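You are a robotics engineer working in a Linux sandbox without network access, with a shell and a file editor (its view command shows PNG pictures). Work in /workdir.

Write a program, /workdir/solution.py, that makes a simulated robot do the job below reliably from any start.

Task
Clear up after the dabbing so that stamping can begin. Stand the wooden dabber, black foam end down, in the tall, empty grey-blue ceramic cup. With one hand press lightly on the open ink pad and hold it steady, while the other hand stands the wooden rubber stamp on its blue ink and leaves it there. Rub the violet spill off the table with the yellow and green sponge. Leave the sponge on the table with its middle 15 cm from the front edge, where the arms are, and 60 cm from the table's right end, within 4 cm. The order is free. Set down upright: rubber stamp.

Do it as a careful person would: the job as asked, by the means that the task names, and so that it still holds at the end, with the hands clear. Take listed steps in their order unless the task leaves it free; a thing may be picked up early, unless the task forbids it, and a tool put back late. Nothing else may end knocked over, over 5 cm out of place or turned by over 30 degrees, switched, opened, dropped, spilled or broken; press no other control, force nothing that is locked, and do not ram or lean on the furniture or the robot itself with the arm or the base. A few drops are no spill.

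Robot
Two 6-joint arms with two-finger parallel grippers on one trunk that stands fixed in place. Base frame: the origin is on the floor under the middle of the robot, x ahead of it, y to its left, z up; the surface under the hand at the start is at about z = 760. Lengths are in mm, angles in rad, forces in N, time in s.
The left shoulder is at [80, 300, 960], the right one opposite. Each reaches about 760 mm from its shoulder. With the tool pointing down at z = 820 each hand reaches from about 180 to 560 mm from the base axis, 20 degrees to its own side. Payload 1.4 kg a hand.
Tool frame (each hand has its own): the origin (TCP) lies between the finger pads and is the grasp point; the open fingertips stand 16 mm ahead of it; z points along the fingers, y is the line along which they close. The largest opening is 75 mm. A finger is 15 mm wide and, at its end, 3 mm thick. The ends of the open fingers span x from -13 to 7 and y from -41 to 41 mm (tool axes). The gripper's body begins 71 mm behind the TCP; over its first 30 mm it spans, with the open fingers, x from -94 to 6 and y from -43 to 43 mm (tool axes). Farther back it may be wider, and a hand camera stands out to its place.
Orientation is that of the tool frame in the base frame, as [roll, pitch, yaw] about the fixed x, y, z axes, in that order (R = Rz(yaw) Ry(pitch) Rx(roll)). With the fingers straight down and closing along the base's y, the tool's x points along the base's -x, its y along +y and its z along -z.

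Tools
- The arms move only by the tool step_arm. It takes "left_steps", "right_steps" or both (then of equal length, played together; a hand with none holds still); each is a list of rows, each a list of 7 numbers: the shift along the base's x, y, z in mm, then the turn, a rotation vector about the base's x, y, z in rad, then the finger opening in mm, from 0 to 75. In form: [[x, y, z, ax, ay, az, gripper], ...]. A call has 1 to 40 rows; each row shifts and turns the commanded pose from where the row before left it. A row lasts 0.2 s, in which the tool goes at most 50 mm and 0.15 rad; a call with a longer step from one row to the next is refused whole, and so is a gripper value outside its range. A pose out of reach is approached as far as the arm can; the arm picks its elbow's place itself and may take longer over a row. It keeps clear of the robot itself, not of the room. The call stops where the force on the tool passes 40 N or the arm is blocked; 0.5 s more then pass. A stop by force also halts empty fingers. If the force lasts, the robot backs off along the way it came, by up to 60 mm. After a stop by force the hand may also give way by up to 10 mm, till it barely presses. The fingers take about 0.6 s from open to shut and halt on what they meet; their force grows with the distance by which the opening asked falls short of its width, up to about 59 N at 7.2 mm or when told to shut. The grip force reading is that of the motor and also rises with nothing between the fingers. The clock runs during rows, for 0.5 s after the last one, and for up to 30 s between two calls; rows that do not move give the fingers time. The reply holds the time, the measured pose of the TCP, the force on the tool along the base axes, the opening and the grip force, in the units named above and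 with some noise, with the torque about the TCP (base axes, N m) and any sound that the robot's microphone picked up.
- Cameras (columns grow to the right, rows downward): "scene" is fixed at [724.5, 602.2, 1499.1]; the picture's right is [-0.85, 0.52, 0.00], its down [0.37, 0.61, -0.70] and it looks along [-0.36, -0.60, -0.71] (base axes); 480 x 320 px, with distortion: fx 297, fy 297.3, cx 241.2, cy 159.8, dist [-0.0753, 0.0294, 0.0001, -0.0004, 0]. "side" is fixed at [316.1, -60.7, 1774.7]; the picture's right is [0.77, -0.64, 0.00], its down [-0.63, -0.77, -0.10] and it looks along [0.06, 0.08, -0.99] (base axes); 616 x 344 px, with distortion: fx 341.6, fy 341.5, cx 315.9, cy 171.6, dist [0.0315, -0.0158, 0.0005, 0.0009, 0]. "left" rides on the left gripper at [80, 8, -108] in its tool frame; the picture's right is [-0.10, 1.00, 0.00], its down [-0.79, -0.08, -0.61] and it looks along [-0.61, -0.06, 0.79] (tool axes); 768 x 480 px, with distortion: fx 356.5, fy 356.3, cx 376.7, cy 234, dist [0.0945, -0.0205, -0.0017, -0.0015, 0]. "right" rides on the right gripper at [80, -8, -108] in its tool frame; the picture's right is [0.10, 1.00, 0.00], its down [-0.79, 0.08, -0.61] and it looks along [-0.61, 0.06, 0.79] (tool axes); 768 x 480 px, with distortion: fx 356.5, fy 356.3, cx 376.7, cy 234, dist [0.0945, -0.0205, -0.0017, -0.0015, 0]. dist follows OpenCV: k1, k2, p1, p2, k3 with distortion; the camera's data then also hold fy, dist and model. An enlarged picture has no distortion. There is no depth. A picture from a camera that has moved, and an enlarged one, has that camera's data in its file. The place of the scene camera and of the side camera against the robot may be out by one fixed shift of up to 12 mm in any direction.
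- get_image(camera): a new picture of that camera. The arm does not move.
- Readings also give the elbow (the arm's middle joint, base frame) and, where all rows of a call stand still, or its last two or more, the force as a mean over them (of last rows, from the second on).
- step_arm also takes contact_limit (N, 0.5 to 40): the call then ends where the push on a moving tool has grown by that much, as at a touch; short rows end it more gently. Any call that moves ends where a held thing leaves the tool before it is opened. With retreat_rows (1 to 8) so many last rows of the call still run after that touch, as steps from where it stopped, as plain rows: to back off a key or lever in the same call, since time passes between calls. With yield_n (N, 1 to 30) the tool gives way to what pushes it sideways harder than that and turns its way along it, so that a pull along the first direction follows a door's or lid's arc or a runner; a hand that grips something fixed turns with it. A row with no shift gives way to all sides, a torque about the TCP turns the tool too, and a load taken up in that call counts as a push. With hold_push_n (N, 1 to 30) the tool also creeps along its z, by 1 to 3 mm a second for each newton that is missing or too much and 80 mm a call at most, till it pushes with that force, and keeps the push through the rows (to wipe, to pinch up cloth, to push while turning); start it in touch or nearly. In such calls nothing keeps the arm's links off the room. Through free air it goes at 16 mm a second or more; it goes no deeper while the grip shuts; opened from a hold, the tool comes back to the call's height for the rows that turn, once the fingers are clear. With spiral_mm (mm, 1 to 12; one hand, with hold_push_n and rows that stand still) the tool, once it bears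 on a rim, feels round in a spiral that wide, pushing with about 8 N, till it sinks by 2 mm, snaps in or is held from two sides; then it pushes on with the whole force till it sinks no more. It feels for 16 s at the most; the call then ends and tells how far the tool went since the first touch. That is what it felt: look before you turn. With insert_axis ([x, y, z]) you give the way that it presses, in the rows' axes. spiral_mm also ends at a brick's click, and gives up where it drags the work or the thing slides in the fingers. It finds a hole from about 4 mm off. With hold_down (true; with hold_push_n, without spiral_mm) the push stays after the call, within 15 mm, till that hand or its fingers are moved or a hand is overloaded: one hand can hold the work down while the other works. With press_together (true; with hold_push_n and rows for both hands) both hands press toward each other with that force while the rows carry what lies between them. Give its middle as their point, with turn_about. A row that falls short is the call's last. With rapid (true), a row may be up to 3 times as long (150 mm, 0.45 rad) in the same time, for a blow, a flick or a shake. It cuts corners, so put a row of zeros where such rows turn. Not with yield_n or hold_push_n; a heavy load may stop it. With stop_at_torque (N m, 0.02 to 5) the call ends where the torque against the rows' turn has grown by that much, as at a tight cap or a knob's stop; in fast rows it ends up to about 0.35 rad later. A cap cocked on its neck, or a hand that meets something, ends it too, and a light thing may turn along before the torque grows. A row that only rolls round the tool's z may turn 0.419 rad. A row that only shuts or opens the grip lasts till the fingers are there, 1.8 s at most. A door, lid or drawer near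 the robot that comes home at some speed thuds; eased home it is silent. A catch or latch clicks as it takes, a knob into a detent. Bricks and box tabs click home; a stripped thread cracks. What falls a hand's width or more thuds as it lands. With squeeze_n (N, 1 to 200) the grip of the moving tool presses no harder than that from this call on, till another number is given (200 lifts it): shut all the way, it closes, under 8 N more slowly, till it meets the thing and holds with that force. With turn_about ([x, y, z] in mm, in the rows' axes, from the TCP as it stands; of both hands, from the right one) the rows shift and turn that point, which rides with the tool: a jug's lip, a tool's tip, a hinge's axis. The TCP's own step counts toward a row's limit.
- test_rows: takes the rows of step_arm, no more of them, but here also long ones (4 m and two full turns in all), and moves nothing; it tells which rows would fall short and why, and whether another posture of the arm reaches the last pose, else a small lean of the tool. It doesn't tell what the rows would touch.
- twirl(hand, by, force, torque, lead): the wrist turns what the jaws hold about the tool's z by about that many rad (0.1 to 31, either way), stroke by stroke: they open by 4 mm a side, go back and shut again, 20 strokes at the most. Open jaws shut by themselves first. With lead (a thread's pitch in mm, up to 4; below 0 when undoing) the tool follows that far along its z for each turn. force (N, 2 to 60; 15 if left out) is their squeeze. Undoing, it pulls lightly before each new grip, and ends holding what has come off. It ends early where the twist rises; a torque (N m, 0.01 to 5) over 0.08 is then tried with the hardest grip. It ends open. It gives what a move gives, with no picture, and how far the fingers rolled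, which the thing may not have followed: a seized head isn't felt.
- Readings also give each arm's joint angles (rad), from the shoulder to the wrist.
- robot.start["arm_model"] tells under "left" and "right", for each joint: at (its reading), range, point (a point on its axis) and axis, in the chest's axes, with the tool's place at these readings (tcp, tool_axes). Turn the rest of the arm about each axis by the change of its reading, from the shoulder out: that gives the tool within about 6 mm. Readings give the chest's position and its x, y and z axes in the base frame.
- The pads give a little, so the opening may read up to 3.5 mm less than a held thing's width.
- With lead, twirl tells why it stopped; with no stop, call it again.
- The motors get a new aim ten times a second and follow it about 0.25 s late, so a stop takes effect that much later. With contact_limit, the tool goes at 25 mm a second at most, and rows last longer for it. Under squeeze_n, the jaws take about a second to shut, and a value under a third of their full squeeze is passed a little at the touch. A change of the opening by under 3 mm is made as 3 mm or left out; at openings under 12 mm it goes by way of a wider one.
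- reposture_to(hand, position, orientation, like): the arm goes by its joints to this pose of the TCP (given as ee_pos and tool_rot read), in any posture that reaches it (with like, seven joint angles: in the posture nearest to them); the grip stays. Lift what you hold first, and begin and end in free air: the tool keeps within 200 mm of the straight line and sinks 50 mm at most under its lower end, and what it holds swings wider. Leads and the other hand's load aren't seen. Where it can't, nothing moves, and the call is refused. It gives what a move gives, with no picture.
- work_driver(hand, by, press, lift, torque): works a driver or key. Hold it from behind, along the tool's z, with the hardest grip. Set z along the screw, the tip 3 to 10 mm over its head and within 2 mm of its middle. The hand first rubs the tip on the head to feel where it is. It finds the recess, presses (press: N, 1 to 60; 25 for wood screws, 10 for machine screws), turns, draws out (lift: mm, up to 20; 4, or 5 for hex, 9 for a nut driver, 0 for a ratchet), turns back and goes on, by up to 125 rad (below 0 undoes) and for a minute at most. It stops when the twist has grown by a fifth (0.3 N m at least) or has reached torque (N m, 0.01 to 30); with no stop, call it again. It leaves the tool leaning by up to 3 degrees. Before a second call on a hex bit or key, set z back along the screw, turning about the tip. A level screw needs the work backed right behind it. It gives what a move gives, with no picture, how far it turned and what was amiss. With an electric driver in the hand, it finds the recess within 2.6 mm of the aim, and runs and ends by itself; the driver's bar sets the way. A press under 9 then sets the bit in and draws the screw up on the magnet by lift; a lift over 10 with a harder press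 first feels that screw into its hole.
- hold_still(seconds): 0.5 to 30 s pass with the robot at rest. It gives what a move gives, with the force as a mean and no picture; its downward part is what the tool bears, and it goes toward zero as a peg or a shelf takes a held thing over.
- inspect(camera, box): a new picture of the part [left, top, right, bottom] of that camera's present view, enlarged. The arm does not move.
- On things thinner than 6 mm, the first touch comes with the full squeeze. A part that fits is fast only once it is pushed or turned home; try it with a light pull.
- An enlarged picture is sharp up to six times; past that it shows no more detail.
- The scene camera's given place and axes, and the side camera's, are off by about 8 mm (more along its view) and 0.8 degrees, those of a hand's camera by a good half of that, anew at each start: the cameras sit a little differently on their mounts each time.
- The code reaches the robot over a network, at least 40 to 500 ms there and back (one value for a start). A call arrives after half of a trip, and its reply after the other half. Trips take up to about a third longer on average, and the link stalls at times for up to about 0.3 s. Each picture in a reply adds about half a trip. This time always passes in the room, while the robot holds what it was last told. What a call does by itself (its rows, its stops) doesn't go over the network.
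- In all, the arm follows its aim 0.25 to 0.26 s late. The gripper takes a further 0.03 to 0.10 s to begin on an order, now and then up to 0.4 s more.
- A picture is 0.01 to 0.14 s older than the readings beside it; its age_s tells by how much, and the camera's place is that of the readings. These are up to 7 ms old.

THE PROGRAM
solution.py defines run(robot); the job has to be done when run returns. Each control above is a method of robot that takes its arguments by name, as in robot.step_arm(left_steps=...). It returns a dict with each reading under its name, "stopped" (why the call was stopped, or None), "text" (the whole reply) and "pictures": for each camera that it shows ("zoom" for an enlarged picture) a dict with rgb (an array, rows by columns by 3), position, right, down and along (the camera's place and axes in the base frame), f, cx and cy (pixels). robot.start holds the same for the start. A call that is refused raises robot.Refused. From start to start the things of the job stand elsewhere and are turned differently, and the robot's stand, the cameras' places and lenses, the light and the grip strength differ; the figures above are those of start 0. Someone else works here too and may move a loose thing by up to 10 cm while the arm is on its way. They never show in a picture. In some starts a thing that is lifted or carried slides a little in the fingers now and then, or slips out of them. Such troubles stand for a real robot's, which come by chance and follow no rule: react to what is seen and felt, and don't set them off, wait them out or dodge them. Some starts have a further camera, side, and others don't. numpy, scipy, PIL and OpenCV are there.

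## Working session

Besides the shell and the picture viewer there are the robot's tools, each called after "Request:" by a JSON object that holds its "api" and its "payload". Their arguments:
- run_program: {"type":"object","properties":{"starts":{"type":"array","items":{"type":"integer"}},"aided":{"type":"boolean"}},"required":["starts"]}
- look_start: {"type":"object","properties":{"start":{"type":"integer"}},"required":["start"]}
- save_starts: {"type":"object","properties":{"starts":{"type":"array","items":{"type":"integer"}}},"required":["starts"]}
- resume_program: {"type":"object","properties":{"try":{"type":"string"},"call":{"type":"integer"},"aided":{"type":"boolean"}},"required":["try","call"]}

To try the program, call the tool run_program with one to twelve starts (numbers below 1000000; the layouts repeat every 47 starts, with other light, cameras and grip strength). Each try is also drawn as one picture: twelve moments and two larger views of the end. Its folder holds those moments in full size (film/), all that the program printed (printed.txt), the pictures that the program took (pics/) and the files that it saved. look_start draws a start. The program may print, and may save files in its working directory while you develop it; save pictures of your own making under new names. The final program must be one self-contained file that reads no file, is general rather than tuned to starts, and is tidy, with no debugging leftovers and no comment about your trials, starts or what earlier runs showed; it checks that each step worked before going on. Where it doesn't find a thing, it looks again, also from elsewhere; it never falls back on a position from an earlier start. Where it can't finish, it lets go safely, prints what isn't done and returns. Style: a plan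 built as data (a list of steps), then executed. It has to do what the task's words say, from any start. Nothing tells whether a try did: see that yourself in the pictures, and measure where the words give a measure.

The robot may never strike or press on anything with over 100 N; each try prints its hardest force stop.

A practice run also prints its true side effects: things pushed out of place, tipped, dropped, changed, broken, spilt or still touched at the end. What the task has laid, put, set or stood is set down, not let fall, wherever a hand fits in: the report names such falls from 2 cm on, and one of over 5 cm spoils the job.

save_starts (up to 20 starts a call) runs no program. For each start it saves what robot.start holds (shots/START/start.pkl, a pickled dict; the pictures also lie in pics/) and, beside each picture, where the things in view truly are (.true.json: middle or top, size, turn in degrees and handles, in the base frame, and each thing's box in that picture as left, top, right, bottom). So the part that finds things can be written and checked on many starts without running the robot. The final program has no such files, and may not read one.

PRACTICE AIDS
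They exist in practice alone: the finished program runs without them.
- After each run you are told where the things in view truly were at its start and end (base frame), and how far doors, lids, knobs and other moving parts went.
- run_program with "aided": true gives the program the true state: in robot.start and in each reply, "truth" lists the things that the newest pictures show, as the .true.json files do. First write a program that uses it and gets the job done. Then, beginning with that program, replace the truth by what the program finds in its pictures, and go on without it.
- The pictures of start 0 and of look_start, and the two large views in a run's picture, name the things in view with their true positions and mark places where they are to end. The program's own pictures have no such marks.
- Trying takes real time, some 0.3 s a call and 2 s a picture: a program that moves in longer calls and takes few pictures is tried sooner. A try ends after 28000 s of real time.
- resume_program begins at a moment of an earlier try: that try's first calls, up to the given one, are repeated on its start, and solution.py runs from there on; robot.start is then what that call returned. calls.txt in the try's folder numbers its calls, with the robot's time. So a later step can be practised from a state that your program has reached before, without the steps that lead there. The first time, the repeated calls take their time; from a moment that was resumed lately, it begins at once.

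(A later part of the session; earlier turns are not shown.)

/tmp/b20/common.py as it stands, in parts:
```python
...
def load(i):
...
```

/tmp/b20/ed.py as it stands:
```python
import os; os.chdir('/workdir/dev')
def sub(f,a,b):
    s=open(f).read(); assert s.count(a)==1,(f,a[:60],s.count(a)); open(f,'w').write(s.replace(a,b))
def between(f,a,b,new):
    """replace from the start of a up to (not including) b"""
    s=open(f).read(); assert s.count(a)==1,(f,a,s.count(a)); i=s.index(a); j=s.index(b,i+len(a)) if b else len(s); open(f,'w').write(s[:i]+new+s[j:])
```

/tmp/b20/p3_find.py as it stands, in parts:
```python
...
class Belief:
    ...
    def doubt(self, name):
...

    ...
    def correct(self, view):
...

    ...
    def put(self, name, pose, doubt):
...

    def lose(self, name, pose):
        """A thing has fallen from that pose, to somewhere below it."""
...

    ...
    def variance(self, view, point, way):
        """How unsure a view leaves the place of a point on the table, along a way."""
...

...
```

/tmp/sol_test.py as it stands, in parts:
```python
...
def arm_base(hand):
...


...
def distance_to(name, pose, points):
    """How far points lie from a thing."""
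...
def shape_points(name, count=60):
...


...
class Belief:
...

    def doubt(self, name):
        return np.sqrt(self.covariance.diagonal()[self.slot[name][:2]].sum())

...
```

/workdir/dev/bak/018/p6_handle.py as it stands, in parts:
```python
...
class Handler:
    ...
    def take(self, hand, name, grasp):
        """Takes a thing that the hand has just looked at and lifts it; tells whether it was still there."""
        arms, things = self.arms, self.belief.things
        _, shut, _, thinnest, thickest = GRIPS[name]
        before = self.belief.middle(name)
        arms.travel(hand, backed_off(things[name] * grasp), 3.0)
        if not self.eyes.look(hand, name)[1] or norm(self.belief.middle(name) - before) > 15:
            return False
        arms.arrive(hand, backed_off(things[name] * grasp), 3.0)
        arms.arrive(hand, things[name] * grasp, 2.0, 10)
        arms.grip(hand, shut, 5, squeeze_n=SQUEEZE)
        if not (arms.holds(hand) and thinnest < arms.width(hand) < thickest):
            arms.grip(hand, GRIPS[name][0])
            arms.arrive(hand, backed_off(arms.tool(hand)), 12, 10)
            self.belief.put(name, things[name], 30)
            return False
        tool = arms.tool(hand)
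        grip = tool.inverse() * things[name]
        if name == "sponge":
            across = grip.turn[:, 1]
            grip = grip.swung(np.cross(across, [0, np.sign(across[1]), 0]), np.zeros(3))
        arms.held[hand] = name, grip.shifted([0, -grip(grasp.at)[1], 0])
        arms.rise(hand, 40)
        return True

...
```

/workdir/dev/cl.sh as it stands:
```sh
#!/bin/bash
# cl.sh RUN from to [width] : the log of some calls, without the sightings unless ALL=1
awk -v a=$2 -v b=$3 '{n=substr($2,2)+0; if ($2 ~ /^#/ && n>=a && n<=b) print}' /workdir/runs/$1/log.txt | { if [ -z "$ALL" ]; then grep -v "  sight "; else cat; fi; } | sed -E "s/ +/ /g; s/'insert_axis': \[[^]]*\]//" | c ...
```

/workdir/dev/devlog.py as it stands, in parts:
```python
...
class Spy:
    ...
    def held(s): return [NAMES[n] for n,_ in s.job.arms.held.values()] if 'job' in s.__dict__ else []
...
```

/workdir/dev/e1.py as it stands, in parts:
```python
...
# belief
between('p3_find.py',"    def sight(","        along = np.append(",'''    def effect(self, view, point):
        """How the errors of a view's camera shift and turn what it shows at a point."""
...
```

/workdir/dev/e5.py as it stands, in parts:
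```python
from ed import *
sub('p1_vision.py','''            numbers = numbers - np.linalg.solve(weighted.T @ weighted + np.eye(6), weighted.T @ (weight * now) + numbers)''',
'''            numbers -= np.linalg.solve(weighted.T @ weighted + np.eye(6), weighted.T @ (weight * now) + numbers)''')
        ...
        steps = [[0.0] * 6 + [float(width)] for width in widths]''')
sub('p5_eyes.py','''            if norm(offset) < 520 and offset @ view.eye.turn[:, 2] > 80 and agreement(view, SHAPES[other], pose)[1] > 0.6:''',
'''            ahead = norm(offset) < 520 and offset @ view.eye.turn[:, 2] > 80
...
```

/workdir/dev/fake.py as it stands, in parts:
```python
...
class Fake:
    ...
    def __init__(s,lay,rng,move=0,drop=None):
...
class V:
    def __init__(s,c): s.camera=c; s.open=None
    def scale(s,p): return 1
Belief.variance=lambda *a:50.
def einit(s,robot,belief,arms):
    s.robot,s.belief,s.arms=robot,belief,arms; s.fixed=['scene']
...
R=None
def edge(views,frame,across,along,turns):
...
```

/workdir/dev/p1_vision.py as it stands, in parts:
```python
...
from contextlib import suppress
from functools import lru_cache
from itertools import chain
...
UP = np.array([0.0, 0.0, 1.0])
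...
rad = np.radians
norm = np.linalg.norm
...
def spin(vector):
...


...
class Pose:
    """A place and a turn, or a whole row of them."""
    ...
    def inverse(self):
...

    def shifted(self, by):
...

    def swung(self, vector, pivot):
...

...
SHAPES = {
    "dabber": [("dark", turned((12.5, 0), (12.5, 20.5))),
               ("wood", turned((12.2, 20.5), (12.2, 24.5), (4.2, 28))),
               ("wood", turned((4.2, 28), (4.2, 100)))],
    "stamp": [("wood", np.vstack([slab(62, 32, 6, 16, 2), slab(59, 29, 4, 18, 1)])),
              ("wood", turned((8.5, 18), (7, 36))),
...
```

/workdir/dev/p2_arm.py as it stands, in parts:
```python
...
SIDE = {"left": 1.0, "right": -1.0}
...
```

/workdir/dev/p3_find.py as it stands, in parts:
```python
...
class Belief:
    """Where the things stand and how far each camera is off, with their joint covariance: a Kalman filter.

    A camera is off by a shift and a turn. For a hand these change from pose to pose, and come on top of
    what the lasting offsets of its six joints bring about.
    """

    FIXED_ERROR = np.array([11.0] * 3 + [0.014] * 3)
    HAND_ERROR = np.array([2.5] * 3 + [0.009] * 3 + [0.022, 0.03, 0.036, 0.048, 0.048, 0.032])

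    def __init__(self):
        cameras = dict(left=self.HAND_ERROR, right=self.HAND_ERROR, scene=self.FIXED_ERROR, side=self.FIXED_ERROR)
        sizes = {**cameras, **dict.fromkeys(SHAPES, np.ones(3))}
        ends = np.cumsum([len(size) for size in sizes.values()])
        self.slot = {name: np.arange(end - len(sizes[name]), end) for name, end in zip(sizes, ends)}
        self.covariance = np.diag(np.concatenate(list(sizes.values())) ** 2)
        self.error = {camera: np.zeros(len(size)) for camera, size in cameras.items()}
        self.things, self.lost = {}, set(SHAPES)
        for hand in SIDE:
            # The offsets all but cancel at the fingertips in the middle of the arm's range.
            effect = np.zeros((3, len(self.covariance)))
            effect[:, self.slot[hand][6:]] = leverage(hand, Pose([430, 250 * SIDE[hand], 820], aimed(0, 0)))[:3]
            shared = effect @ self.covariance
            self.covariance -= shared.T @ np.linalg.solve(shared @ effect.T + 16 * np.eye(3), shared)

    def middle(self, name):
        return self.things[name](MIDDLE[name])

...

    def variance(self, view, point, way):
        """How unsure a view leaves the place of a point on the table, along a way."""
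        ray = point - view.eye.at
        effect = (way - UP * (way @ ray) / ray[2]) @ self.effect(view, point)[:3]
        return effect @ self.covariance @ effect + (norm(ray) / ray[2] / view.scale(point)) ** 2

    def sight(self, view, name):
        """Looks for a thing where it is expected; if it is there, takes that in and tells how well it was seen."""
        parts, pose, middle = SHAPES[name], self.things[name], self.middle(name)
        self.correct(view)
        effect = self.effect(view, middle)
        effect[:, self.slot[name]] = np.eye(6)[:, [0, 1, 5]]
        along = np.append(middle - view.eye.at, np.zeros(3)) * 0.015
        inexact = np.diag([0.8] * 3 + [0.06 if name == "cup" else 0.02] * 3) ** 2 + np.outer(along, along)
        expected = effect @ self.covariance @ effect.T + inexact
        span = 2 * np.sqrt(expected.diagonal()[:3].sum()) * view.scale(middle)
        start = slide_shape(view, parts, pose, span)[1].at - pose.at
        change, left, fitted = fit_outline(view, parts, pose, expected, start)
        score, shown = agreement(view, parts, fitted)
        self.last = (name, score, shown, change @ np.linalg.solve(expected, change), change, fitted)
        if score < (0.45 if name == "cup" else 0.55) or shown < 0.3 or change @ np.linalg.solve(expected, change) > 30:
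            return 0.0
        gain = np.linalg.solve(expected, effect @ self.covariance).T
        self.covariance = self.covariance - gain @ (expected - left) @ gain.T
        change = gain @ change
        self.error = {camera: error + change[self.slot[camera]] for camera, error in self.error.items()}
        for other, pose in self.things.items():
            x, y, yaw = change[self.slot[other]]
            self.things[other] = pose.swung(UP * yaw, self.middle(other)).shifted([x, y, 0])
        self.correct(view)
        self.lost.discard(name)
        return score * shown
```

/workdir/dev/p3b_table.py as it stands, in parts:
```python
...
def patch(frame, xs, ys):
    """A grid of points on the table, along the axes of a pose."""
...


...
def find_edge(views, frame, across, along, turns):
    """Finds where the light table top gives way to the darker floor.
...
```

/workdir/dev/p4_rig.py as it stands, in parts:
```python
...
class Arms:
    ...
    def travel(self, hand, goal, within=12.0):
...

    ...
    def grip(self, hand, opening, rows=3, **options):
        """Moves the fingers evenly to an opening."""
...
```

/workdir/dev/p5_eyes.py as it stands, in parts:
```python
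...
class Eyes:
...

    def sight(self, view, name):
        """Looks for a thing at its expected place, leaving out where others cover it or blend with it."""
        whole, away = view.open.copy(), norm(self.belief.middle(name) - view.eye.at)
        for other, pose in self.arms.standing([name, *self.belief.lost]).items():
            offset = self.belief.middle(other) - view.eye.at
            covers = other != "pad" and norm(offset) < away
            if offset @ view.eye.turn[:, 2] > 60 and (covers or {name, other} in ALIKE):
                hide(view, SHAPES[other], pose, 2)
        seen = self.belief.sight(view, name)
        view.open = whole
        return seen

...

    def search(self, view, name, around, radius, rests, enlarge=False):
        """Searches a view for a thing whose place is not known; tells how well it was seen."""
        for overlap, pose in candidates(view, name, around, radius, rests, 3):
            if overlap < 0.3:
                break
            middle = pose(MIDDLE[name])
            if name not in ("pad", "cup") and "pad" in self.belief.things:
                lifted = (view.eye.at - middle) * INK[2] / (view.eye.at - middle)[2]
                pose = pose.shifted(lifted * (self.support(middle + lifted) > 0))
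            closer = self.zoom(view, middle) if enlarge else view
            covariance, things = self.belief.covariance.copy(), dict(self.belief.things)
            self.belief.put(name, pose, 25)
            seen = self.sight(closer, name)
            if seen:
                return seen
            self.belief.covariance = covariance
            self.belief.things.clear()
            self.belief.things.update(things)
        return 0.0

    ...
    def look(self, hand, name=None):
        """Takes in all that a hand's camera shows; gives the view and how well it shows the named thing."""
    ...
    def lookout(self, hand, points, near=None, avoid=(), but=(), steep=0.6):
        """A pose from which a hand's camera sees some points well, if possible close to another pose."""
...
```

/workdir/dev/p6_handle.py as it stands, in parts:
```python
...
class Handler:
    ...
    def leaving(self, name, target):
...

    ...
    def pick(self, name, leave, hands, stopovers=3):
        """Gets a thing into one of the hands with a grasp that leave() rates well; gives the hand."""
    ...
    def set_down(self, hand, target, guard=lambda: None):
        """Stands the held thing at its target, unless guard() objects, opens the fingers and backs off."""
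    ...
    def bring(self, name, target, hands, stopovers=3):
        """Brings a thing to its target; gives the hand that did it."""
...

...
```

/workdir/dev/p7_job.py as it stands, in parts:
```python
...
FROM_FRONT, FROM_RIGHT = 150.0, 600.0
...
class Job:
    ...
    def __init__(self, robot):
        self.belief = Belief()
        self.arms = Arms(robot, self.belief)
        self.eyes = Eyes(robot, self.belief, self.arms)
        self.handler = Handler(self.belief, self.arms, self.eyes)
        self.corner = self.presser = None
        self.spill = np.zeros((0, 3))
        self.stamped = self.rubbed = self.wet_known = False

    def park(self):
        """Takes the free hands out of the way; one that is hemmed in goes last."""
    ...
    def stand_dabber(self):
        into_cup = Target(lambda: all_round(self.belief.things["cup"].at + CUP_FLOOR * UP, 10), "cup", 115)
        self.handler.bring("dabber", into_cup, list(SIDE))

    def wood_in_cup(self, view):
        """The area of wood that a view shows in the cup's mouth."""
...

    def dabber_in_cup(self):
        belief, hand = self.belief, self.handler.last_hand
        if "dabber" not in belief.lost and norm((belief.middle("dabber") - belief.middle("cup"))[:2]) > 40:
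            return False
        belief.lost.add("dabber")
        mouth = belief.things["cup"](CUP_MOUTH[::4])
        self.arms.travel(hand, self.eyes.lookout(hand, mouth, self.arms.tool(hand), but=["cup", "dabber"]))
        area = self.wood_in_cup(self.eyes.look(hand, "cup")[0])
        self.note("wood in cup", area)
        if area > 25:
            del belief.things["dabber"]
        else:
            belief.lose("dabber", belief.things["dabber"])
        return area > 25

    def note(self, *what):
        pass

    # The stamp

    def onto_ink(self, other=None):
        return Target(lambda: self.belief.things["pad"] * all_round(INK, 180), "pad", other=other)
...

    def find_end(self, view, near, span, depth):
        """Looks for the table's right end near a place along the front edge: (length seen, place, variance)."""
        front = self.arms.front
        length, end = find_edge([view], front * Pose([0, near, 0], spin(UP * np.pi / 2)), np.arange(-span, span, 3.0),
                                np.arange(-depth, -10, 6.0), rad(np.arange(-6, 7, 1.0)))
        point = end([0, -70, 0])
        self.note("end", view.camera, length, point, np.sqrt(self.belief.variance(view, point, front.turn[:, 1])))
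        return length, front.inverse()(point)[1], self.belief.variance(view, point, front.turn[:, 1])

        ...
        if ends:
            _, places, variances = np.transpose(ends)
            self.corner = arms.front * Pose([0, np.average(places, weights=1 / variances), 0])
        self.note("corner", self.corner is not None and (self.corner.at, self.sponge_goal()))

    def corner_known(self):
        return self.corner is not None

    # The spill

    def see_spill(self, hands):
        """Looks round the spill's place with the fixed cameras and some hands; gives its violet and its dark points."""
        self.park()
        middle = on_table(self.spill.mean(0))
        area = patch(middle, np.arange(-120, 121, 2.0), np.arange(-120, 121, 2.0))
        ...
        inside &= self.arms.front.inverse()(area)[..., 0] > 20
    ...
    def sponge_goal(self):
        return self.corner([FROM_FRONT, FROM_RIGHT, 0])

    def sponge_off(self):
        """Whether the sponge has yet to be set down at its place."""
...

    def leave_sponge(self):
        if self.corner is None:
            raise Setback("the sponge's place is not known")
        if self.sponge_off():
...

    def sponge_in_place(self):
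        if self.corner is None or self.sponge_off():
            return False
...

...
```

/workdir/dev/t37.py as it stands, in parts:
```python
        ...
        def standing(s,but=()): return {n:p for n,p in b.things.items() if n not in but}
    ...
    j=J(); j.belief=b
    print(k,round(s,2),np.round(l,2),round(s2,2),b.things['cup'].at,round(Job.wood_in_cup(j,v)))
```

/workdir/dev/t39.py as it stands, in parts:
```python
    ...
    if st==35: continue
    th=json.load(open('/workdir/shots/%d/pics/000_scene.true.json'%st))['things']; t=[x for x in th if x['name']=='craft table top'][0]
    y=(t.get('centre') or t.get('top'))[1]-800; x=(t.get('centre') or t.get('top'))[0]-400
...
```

```bash
cd /workdir/dev; ALL=1 ./cl.sh 030_start100 28 40 150 | grep -v "^ *[0-9.]* #[0-9]* [lr] "; echo; ALL=1 ./cl.sh 030_start134 28 40 150 | grep -v "^ *[0-9.]* #[0-9]* [lr] "; python3 - <<'EOF'
import json
th=json.load(open('/workdir/shots/3/pics/000_scene.true.json'))['things']; print([x for x in th if 'table' in x['name']])
EOF
sed -i "s/t=\[x for x in th if x\['name'\]=='craft table top'\]\[0\]/t=[x for x in th if x['name'].startswith('craft table')][0]/" t39.py; python3 t39.py
```

```text
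 43.5 #30 sight right pad OK [1.0, 0.72, 0.88] [ 1.4 0.5 -2.5] err [-1. 1.8 0. ] tilt 0
 43.5 #30 sight right cup OK [0.83, 0.91, 5.2] [-5.9 -1. 0.8] err [0. 1.3 0.5] tilt 0
 43.5 #30 look 6 right cup 0.76 cam [ 0.9 -0.2 1.2] [-0.3 1. -1.2 2.9 0.1 0.3] load 0.68 at [67.1 -0.4 56.3] axis [-77.2 0.4 -63.6] err [-3.7 -4.5 4.1
 48.6 #33 sight right stamp OK [0.95, 1.0, 5.18] [-1.7 2.2 -2.6] err [-3.7 -0.3 2. ] tilt 0
 48.6 #33 look 7 right None 0.00 cam [ 0.4 -0.3 0.6] [-0.4 1. -1.2 2.9 0. 0.5] load 0.73 at [67.1 -0.4 56.3] axis [-77.2 0.4 -63.6] err [-6.7 -3.9 1.3
 48.6 #33 sight right cup NO [0.0, 0.0, 0.0] [0. 0. 0.] err [0.1 1.2 0.5] tilt 0
 48.6 #33 sight right cup OK [0.86, 0.56, 6.68] [-2.6 -5.7 -4. ] err [ 21.4 117.4 14.5] tilt 0
 51.7 #35 sight right stamp OK [0.99, 1.0, 1.84] [0.2 3.3 1.6] err [-3.1 0.5 2. ] tilt 0
 51.7 #35 sight right pad NO [1.0, 0.3, 1.89] [-2.4 -3.9 1.3] err [-1.6 2.4 0. ] tilt 0
 51.7 #35 sight right cup NO [0.15, 0.71, 31.53] [-5.5 4.3 -2.6] err [ 20.9 116.5 14.5] tilt 0
 51.7 #35 sight right cup NO [0.19, 0.63, 6.74] [ -9.5 -17.7 -1.8] err [ 2.2 148.5 14.5] tilt 0
 51.7 #35 look 8 right cup 0.00 cam [-0.2 -0.7 -0. ] [-0.4 1. -1.2 2.9 0. 0.4] load 0.29 at [67.1 -0.4 56.3] axis [-77.2 0.4 -63.6] err [-5.6 -4.4 1.1
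 56.9 #38 sight right stamp OK [0.99, 1.0, 2.45] [ 2.3 3. -0.7] err [-3. 1. 2.] tilt 0
 56.9 #38 sight right cup NO [0.24, 0.78, 35.04] [-24.8 -1. 1.5] err [ 21. 116.5 14.5] tilt 0
 56.9 #38 sight right cup NO [0.19, 0.6, 5.53] [-34.5 9.6 7.9] err [24.9 23.1 0.5] tilt 0
 56.9 #38 sight right cup NO [0.22, 0.57, 19.2] [-11.5 -10.2 -1.8] err [-36.6 250. 0.5] tilt 0
 56.9 #38 look 9 right cup 0.00 cam [-0. -1. -0.2] [-0.5 1. -1.1 2.8 0.1 0.3] load 0.64 at [67.1 -0.4 56.3] axis [-77.2 0.4 -63.6] err [-6.6 -1.9 2.7]
 63.0 #40 sight scene cup NO [0.0, 0.43, 0.0] [0. 0. 0.] err [ 21. 116.5 14.5] tilt 0

 37.8 #29 sight right pad OK [0.99, 0.72, 1.92] [ 0.1 4.4 -5.1] err [0.5 1.7 0. ] tilt 0
 37.8 #29 sight right cup OK [0.83, 0.89, 2.95] [3.5 2.2 0.2] err [-0.1 1.6 0.5] tilt 0
 37.8 #29 look 6 right cup 0.74 cam [-1.6 -1.3 0.3] [-0.1 -0.4 0.4 -1. 0.7 2.8] load 0.98 at [67.2 0.3 54.3] axis [-77.2 -0.2 -63.5] err [ 1. -0.3 1.6
 42.8 #33 look 7 right None 0.00 cam [-0.8 -0.7 0.2] [-0.1 -0.4 0.4 -1. 0.7 2.8] load 0.96 at [66.4 0.3 54.9] axis [-76.3 -0.2 -64.7] err [ 2.8 0.4 -0
 42.8 #33 sight right cup NO [0.0, 0.0, 0.0] [0. 0. 0.] err [-0.1 1.6 0.5] tilt 0
 42.8 #33 sight right cup OK [0.81, 0.62, 9.85] [-6.1 -0.3 -7.9] err [ 4.3 138.7 14.5] tilt 0
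 45.1 #35 sight right cup NO [0.2, 0.65, 21.46] [-3.8 6.8 2.4] err [ 4.3 138.7 14.5] tilt 0
 45.1 #35 sight right cup NO [0.26, 0.67, 7.35] [ 0.1 1.1 -6.5] err [ 12.9 193.8 0.5] tilt 0
 45.1 #35 look 8 right cup 0.00 cam [-0.6 -0.6 1.3] [-0.2 -0.5 0.3 -1.1 0.9 2.9] load 0.97 at [67.2 0.3 53.2] axis [-77.5 -0.1 -63.2] err [1.8 3. 4.4]
 49.7 #38 sight right stamp OK [0.98, 1.0, 2.52] [2.8 5.6 2.8] err [2.8 4.7 2. ] tilt 0
 49.7 #38 sight right cup NO [0.24, 0.68, 25.7] [-22.1 -2.9 19.6] err [ 3.2 136.9 14.5] tilt 0
 49.7 #38 look 9 right cup 0.00 cam [-0.8 -1.2 -0.1] [-0.2 -0.5 0.4 -0.9 0.9 2.8] load 0.98 at [67.5 0.2 53. ] axis [-77.8 0.1 -62.9] err [ 2.1 -2. 4.
 55.5 #40 sight scene cup NO [0.0, 0.41, 0.0] [0. 0. 0.] err [ 3.2 136.9 14.5] tilt 0
[{'name': 'craft table', 'top': [788.0, -100.0, 760.0], 'size': [1560.0, 760.0], 'yaw': -90.0}, {'name': 'turntable plate', 'centre': [800.0, 230.0, 801.0], 'handles': [[726.0, 230.0, 802.0]], 'moves': 'turns', 'axis': [0.0, 0.0, 1.0], 'pivot': [800.0, 230.0, 799.0], 'now': -0.0, 'shut_open': [0.0, 360.0], 'box': [333, 274, 402, 325]}, {'name': 'painting turntable', 'centre': [800.0, 230.0, 776.0], 'size': [110.0, 110.0, 32.0], 'yaw': -90.0, 'tilt': 0, 'foot_top_z': [760.0, 792.0]}]
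023 12 -850 | sc317:+3/10 si0:+31/5 ri168:-8/6 ri121:-7/7 | +4 -6
023 22 -900 | sc313:-9/11 si28:+256/5 ri130:-15/7 ri110:-17/7 | -8 -15
023 32 -850 | sc299:+16/8 si0:+34/6 ri135:-5/6 ri97:-7/6 | +5 -1
023 7 -850 | sc245:+0/10 si53:+103/6 ri130:-3/6 ri172:-11/10 | -1 -4
024 100 -850 | sc363:+9/10 si186:+12/5 ri176:-10/6 ri74:-11/6 | -8 -6
024 102 -900 | sc319:+9/11 si394:+9/7 ri142:+0/7 ri175:-5/11 | +12 +2
024 104 -850 | sc339:+9/9 si0:+31/6 ri136:+2/6 ri109:+5/6 | +10 +4
024 105 -850 | sc239:+3/11 si15:+234/5 ri123:-7/7 ri158:-8/12 | +5 -4
024 107 -850 | sc0:+28/8 si269:+8/8 ri111:-7/6 ri152:-10/8 | +1 -4
024 109 -900 | sc0:+82/5 si204:+6/7 ri179:-12/8 ri115:-11/7 | +5 -5
024 110 -800 | sc336:-3/10 si107:-1/7 ri162:-8/6 ri84:-6/6 | -2 -6
024 111 -900 | sc267:+4/10 si0:+82/7 ri155:-2/7 ri180:-10/11 | +7 -3
024 113 -850 | sc38:+7/8 si0:+30/6 ri88:-1/6 ri168:-4/9 | -2 -2
024 114 -850 | sc291:+14/10 si245:+9/7 ri85:+1/5 ri182:+0/7 | +5 +3
024 115 -850 | sc0:+31/3 si204:+6/5 ri118:-10/6 ri164:-6/9 | +1 -2
024 117 -850 | sc0:+237/4 si18:+231/5 ri160:+2/6 ri94:+6/6 | +8 +3
025 118 -850 | sc0:+196/5 ri174:+4/7 ri116:+3/6 | +17 +2
025 119 -850 | sc0:+32/5 ri115:+0/6 ri175:-4/9 | +0 -1
025 120 -850 | sc365:-10/8 ri168:-14/6 ri93:-11/6 | -13 -11
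025 121 -850 | sc0:+31/4 ri151:-8/6 ri77:-5/6 | +2 -7
025 122 -800 | sc0:-18/4 ri91:-4/4 ri146:-4/6 | -1 -4
027 123 -900 | sc310:-6/13 si16:+260/6 ri133:-7/7 ri130:-8/8 | -4 -7
027 124 -900 | sc0:+249/6 si63:+261/5 ri154:-6/7 ri139:-11/7 ri107:-10/7 | -8 -10
027 127 -900 | sc245:-1/13 si162:+1/7 ri180:-10/7 ri142:-13/8 | -3 -9
027 128 -850 | sc15:+240/5 si0:+31/6 ri159:-4/6 ri118:-2/6 | +0 -3
027 130 -850 | sc0:+32/6 si246:+5/7 ri131:-4/6 ri158:-8/8 | +8 -2
027 131 -850 | sc124:+27/8 si0:+32/7 ri160:+2/6 ri89:+3/6 | -3 +2
027 132 -900 | sc0:+84/5 si360:+0/9 ri143:-6/7 ri173:+2/15 | +3 -3
027 133 -900 | sc0:+78/4 si425:-2/8 ri129:+1/7 ri150:-3/10 | -4 +0
030 100 -850 | sc365:+11/10 si186:+14/6 ri183:-9/7 ri73:-10/6 | -7 -5
030 115 -850 | sc0:+32/4 si198:+1/8 ri169:-11/7 ri129:-12/7 | +2 -8
030 121 -850 | sc0:+35/5 si0:+35/9 ri158:-10/7 ri97:-8/6 | +13 -10
030 134 -850 | sc173:+18/8 si23:+161/6 ri149:-1/6 ri64:-4/6 | +5 +1
030 135 -850 | sc280:-3/10 si287:+0/7 ri152:-8/6 ri106:-7/6 | -7 -5
030 136 -850 | sc0:+207/6 si0:+31/7 ri175:+1/7 ri89:-1/6 | +6 +0
030 137 -850 | sc0:+28/4 si24:+227/4 ri183:-2/7 ri93:-2/6 | -2 -1
030 138 -850 | sc1:+239/5 si0:+28/7 ri140:+3/7 ri102:+2/7 | +0 +2
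030 139 -800 | sc0:-20/7 si26:+137/6 ri88:+3/5 ri171:+2/7 | +6 +2
030 140 -900 | sc275:+7/12 si10:+243/5 ri146:-5/8 ri177:-5/17 | +5 -2
031 115 -850 | sc0:+239/6 si210:+5/10 ri175:-13/11 ri129:-19/10 | +2 -9
031 123 -900 | sc310:-1/14 si18:+288/8 ri152:-9/10 ri178:-20/19 | -7 -8
031 128 -850 | sc17:+240/7 si0:+32/8 ri138:-17/11 ri108:-16/9 | +5 -17
031 132 -900 | sc0:+82/7 si358:+0/11 ri158:-25/13 ri158:-33/19 | +6 -14
031 135 -850 | sc282:+1/11 si279:+2/8 ri179:-22/10 ri92:-19/9 | +4 -15
031 136 -850 | sc0:+30/9 si0:+30/9 ri99:+1/12 ri187:+7/18 | +1 +3
032 115 -850 | sc0:+241/6 si209:+3/10 ri176:-18/11 ri124:-18/10 | +5 -11
032 130 -850 | sc0:+31/8 si253:+4/9 ri135:-12/9 ri169:-14/12 | +3 -6
032 136 -850 | sc0:+30/9 si0:+30/9 ri93:+1/12 ri190:+7/18 | +1 +3
035 20022 -850 | sc102:+8/9 si34:+184/6 ri180:-41/17 ri144:-34/14 ri106:-34/15 | +6 -34
035 31415 -850 | sc3:+240/7 si404:+1/8 ri98:+1/6 ri188:-3/8 | -3 +0
035 64007 -850 | sc319:+9/11 si332:+9/8 ri72:+4/5 ri161:+1/7 | +4 +4
035 77777 -900 | sc0:+78/4 si138:+0/6 ri172:-1/8 ri155:-5/8 ri177:-10/13 | +1 -6
```

```bash
cd /workdir/dev; ./cl.sh 035_start20022 162 186 150; grep -n "last_hand" p*.py fake.py
```

```text
 206.3 #162 l 5 [0. 0. 0.] -> [592. 349.6 813.9] F [-0.6 -0.2 0.1] w 29.9 30.2 {'squeeze_n': 35} 
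 207.8 #163 l 5 [ 0.2 0. 40. ] -> [589.4 348.7 845. ] F [-0.6 -0.4 -3.9] w 29.9 31.1 
 207.8 #164 look 24 left None 0.00 cam [-0.6 0.5 0.2] [ 0.2 -0.4 0.1 -0.8 -0.9 2. ] load 0.81 at [39.8 0.3 45. ] axis [-69.4 -1.5 -72. ] err [ 4.2 -3.
 207.8 #164 NOTE press right 1.9568502014392344 0.4154789978638237 [ 9.2 44.2 14.9]
 213.8 #165 r 25 [299.9 359.6 -77.8] -> [560.4 29.1 887.3] F [-5.8 -4.8 0.5] w 0.0 23.8 
 213.8 #166 look 25 right pad 0.89 cam [ 0.4 -1.4 -0.2] [-0.8 1.4 -1.1 2. -0.5 -0.6] 
 215.3 #167 NOTE moved ink pad [-65. 10. 0.] to [575. 73. 768.] tilt 0
 215.3 #167 r 4 [ 62.2 3.2 -69.7] -> [623.9 38.3 824.9] F [-11.6 -4.4 0.8] w 0.0 23.5 
 216.0 #168 NOTE moved ink pad [-9. 1. 0.] to [566. 74. 768.] tilt 0
 216.0 #168 r 1 [-1.3 -6. -7.3] -> [623.1 32.6 815.9] F [-8.6 -4.2 1.2] w 0.0 23.9 
 216.0 #169 look 26 right None 0.00 cam [ 0.2 -0.8 -0.1] [-0.8 1.4 -1.1 2. -0.4 -0.6] 
 216.0 #172 NOTE press right 2.0749783624832903 0.7122304000718671 [39. 56.9 15.9]
 224.9 #173 r 37 [-98.9 21.3 55.5] -> [521.6 48.8 866.5] F [-7. -5. 0.4] w 0.0 23.8 
 224.9 #174 look 27 right pad 0.48 cam [0.1 0. 0.4] [-0.7 1.4 -1.2 2.3 -0.4 -0.5] 
 226.1 #175 r 2 [ -5.2 -16.4 -49.7] -> [522.3 34. 821.9] F [2.1 1.5 1.5] w 0.0 23.8 
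 226.8 #176 r 1 [-5.9 -1.6 -5.1] -> [515.3 32.4 814.5] F [1.6 0.5 1. ] w 0.0 24.3 
 226.8 #177 look 28 right None 0.00 cam [0.1 0. 0.3] [-0.7 1.4 -1.2 2.3 -0.4 -0.5] 
 227.9 #178 r 2 [ 7. 6.7 -4.9] -> [520.7 39. 808.6] F [-4.9 -4.8 -0.1] w 0.0 23.6 
 234.5 #179 NOTE moved ink pad [4. 3. 0.] to [570. 77. 768.] tilt 0
 234.5 #179 r 30 [0. 0. 0.] -> [513. 35. 787.1] F [1.4 0.6 5.7] w 0.0 23.6 {'hold_push_n': 3.0, , 'hold_down': True} 
 234.5 #179 NOTE pressed [-1.7 1.4 0.4]
 234.5 #179 NOTE hold 32.42086775620817 47.663663079299425 4.12607814803448 [1.4, 0.6, 5.7]
 237.3 #180 l 11 [-152.7 -170.1 66.3] -> [443.1 178.3 920.7] F [ 7. -0.1 0. ] w 29.9 30.5 
 237.3 #181 look 29 left pad 0.87 cam [-0.2 0.1 -0.1] [ 0.1 -0.4 0.2 -0.9 -0.9 1.9] load 0.86 at [38.7 -0.1 46.1] axis [-68.7 -0.1 -72.7] err [ 2.4 -3
 241.1 #182 l 15 [129.1 -64. -51.2] -> [568.7 117.6 875.6] F [-4.4 2.6 1.1] w 29.9 30.8 
 241.9 #183 l 1 [ 3.5 -3.3 -6.1] -> [574.2 115.6 871.5] F [-1.8 0.6 1.6] w 29.9 31.3 
 241.9 #184 look 30 left None 0.00 cam [-0.7 0.7 -0.5] [ 0.1 -0.4 0.3 -0.8 -0.9 2. ] load 0.83 at [39.1 0.1 45.9] axis [-69.4 -1.3 -72. ] err [ 4.3 -2
 243.0 #186 l 1 [-0.6 -3. -0.4] -> [572.2 112. 869.6] F [-3. 1.6 0.2] w 29.9 30.4 
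p6_handle.py:58:        self.last_hand = "right"
p6_handle.py:175:        arms.held[hand], self.last_hand = (name, grip.shifted([0, -grip(grasp.at)[1], 0])), hand
p7_job.py:78:        belief, hand = self.belief, self.handler.last_hand
```

```bash
cd /workdir/dev; mkdir -p bak/b23 && cp p*.py fake.py bak/b23/; cat > e6.py <<'EOF'
from ed import *
# --- the table's end in the filter
sub('p3_find.py','''    """Where the things stand and how far each camera is off, with their joint covariance: a Kalman filter.
''','''    """Where the things stand, where the table ends and how far each camera is off: a Kalman filter.
''')
sub('p3_find.py','''        sizes = {**cameras, **dict.fromkeys(SHAPES, np.ones(3))}''','''        sizes = {**cameras, **dict.fromkeys(SHAPES, np.ones(3)), "end": np.array([3000.0])}''')
sub('p3_find.py','''        self.things, self.lost = {}, set(SHAPES)
''','''        self.things, self.lost, self.end = {}, set(SHAPES), 0.0
''')
between('p3_find.py','''    def variance(self, view, point, way):''','''    def sight(self, view, name):''','''    def amend(self, change):
        self.error = {camera: error + change[self.slot[camera]] for camera, error in self.error.items()}
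        self.end += change[self.slot["end"]][0]
        for name, pose in self.things.items():
            x, y, yaw = change[self.slot[name]]
            self.things[name] = pose.swung(UP * yaw, self.middle(name)).shifted([x, y, 0])

    def sight_end(self, view, front, point, inexact):
        """Takes in that a view shows the table's right end at a point; the end is counted along the front edge."""
        ray, way = point - view.eye.at, front.turn[:, 1]
        effect = (way - UP * (way @ ray) / ray[2]) @ self.effect(view, point)[:3]
        effect[self.slot["end"]] = 1
        expected = effect @ self.covariance @ effect + (norm(ray) / ray[2] / view.scale(point)) ** 2 + inexact ** 2
        gain = self.covariance @ effect / expected
        self.covariance = self.covariance - np.outer(gain, gain) * expected
        self.amend(gain * (front.inverse()(point)[1] - self.end))

''')
between('p3_find.py','''        change = gain @ change
''','''        self.correct(view)
        self.lost.discard''','''        self.amend(gain @ change)
''')
between('p7_job.py','''    def find_end(self''','''    # The spill''','''    def find_end(self, view, near, span):
        """Looks for the table's right end near a place along the front edge: (length seen, place, point on it)."""
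        front, depth = self.arms.front, 200 if view.camera in SIDE else 450
        length, end = find_edge([view], front * Pose([0, near, 0], spin(UP * np.pi / 2)), np.arange(-span, span, 3.0),
                                np.arange(-depth, -10, 6.0), rad(np.arange(-6, 7, 1.0)))
        point = end([0, -70, 0])
        self.note("end", view.camera, length, point)
        return length, front.inverse()(point)[1], point

    def follow_edge(self, near, looks):
        """Takes the right hand's camera along the front edge till it has seen the end twice: (place, its views)."""
        tried, views = [], []
        self.arms.opening["right"] = 75.0
        while len(tried) < looks and len(views) < 2:
            points = patch(self.arms.front, [30, 90], [near - 20, near + 20]).reshape(-1, 3)
            tried.append(self.eyes.lookout("right", points, avoid=tried[len(tried) - len(views):], steep=0.9))
            self.arms.travel("right", tried[-1])
            view = self.eyes.look("right")[0]
            length, place, _ = self.find_end(view, near, 350)
            if length > 35 and abs(place - near) < 60:
                views.append(view)
            else:
                near, views = place if length > 35 else near - 150, []
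        return near, views

    def measure_corner(self):
        """Measures the front edge anew, and the right end with the right hand's camera and the fixed ones."""
        arms = self.arms
        self.park()
        fixed = [self.eyes.view(camera) for camera in self.eyes.fixed]
        length, front = find_edge(fixed, arms.front, np.arange(-60, 60, 2.0), np.arange(-800, 600, 10.0),
                                  rad(np.arange(-4, 4, 0.2)))
        arms.front = front if length > 300 else arms.front
        self.note("front", length, arms.front.at, np.degrees(arms.front.yaw))
        guess = arms.front.inverse()(arm_base("right"))[1] - 520
        length, place = max(self.find_end(view, guess, 220)[:2] for view in fixed)
        close = []
        if length > 140:
            with suppress(Setback):
                close = self.follow_edge(place, 2)[1]
        else:
            place, close = self.follow_edge(guess, 7)
        for view in fixed + close if close or length > 140 else ():
            self.belief.correct(view)
            length, _, point = self.find_end(view, place, 80)
            if length > (35 if view in close else 90):
                self.belief.sight_end(view, arms.front, point, 5 if view in close else 3 + 1200 / length)
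                self.end_seen = True
        self.note("corner", self.end_seen and (arms.front([0, self.belief.end, 0]), self.sponge_goal()), self.belief.doubt("end"))

    def corner_known(self):
        return self.end_seen

''')
sub('p7_job.py','''        self.corner = self.presser = None
''','''        self.dabbing = self.presser = None
''')
sub('p7_job.py','''self.stamped = self.rubbed = self.wet_known = False''','''self.end_seen = self.stamped = self.rubbed = self.wet_known = False''')
sub('p7_job.py','''return self.corner([FROM_FRONT, FROM_RIGHT, 0])''','''return self.arms.front([FROM_FRONT, self.belief.end + FROM_RIGHT, 0])''')
sub('p7_job.py','''        if self.corner is None:
            raise''','''        if not self.end_seen:
            raise''')
sub('p7_job.py','''if self.corner is None or self.sponge_off():''','''if not self.end_seen or self.sponge_off():''')
# --- the dabber's check
sub('p6_handle.py','''        self.last_hand = "right"
''','')
sub('p6_handle.py','''        arms.held[hand], self.last_hand = (name, grip.shifted([0, -grip(grasp.at)[1], 0])), hand''','''        arms.held[hand] = name, grip.shifted([0, -grip(grasp.at)[1], 0])''')
sub('p7_job.py','''        self.handler.bring("dabber", into_cup, list(SIDE))
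''','''        self.dabbing = self.handler.pick("dabber", self.handler.leaving("dabber", into_cup), list(SIDE))
        self.handler.set_down(self.dabbing, into_cup)
''')
between('p7_job.py','''    def dabber_in_cup(self):''','''    def note(self''','''    def dabber_in_cup(self):
        """Looks into the cup for the dabber's handle, from several sides if need be."""
        belief, hand, tried = self.belief, self.dabbing, []
        if hand is None or "dabber" not in self.arms.standing():
            return False
        if norm((belief.middle("dabber") - belief.middle("cup"))[:2]) < 40:
            belief.lost.add("dabber")
        for _ in range(3):
            cup = belief.things["cup"](shape_points("cup", 12))
            tried.append(self.eyes.lookout(hand, cup, avoid=tried, but=["cup", "dabber"], steep=0.8))
            self.arms.travel(hand, tried[-1])
            view, seen = self.eyes.look(hand, "cup")
            self.note("wood in cup", seen, self.wood_in_cup(view))
            if self.wood_in_cup(view) > 25:
                del belief.things["dabber"]
                return True
        if "dabber" in belief.lost:
            belief.lose("dabber", belief.things["dabber"])
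        return False

''')
# --- no thing stands inside another
sub('p5_eyes.py','''    def search(self, view''','''    def clashes(self, name):
        """Whether a thing would stand inside another one."""
        points = self.belief.things[name](shape_points(name)) + 6 * UP
        others = self.arms.standing([name, *self.belief.lost])
        return any((distance_to(other, pose, points) < -3).mean() > 0.1 for other, pose in others.items())

    def search(self, view''')
sub('p5_eyes.py','''            covariance, things = self.belief.covariance.copy(), dict(self.belief.things)
            self.belief.put(name, pose, 25)
            seen = self.sight(closer, name)
            if seen:
                return seen
            self.belief.covariance = covariance
            self.belief.things.clear()
            self.belief.things.update(things)
''','''            before = deepcopy(self.belief)
            self.belief.put(name, pose, 25)
            seen = self.sight(closer, name)
            if seen and not self.clashes(name):
                return seen
            self.belief.restore(before)
            self.belief.correct(view)
''')
sub('p3_find.py','''    def middle(self, name):''','''    def restore(self, earlier):
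        self.covariance, self.error, self.lost, self.end = earlier.covariance, earlier.error, earlier.lost, earlier.end
        self.things.clear()
        self.things.update(earlier.things)

    def middle(self, name):''')
sub('p1_vision.py','''from functools''','''from copy import deepcopy
from functools''')
sub('fake.py',"Belief.variance=lambda *a:50.\n","")
sub('fake.py',"def __init__(s,c): s.camera=c; s.open=None","def __init__(s,c): s.camera=c; s.open=None; s.carrier=R.T.get(c,Pose([700,600,1500])); s.mount=Pose(np.zeros(3))")
EOF
python3 e6.py; python3 t37.py; ./fk | tail; sed -i 's/^    print(k,round(s,2)/    print(k,round(s,2)/' t37.py
```

```text
0 0.0 [1.  0.2 0.7] 0.0 [590.5 -82.5 760. ] 176
1 0.0 [1.  0.2 0.7] 0.0 [592.6 -81.6 760. ] 177
2 0.0 [1.  0.3 1.6] 0.0 [587.9 -80.6 760. ] 176
3 0.0 [1.  0.2 1.7] 0.0 [595.2 -78.2 760. ] 178
4 0.0 [1.  0.2 1.6] 0.0 [587.2 -87.1 760. ] 157
5 0.0 [1.  0.2 1.4] 0.0 [587.5 -81.8 760. ] 175
6 0.0 [1.  0.3 4.6] 0.0 [580.7 -82.9 760. ] 153
7 0.0 [1.  0.2 2.3] 0.0 [585.  -84.9 760. ] 160
47 of 47
```

```bash
cd /workdir/dev; cat > e7.py <<'EOF'
from ed import *
between('p7_job.py','''        close = []
        if length > 140:''','''        self.note("corner"''','''        if length > 140:
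            self.take_in_end(fixed, place)
            self.take_in_end(self.follow_edge(place, 2)[1], place)
        else:
            place, close = self.follow_edge(guess, 7)
            if close:
                self.take_in_end(close + fixed, place)
''')
sub('p7_job.py','''    def measure_corner(self):''','''    def take_in_end(self, views, near):
        """Adds what some views show of the end to the belief; a short piece in a fixed camera's counts little."""
        for view in views:
            self.belief.correct(view)
            length, _, point = self.find_end(view, near, 80)
            if length > (35 if view.camera in SIDE else 90):
                self.belief.sight_end(view, self.arms.front, point, 5 if view.camera in SIDE else 3 + 1200 / length)
                self.end_seen = True

    def measure_corner(self):''')
sub('p3_find.py','''    def doubt(self, name):''','''    def doubt(self, name):''')
EOF
python3 e7.py; ./fk -s 1 | tail -3; python3 build.py /tmp/sol_test.py; echo "dict(plan=['LOOK','DABBER','CORNER','SPONGE'])" > cfg.txt; cat /workdir/solution.py | head -3
```

```text
47 of 47
unused local dabber_in_cup seen 1659
2026 lines; longer than 120: []
import sys; sys.path.insert(0,'/workdir/dev')
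import p7_job, traceback
from p7_job import *
```

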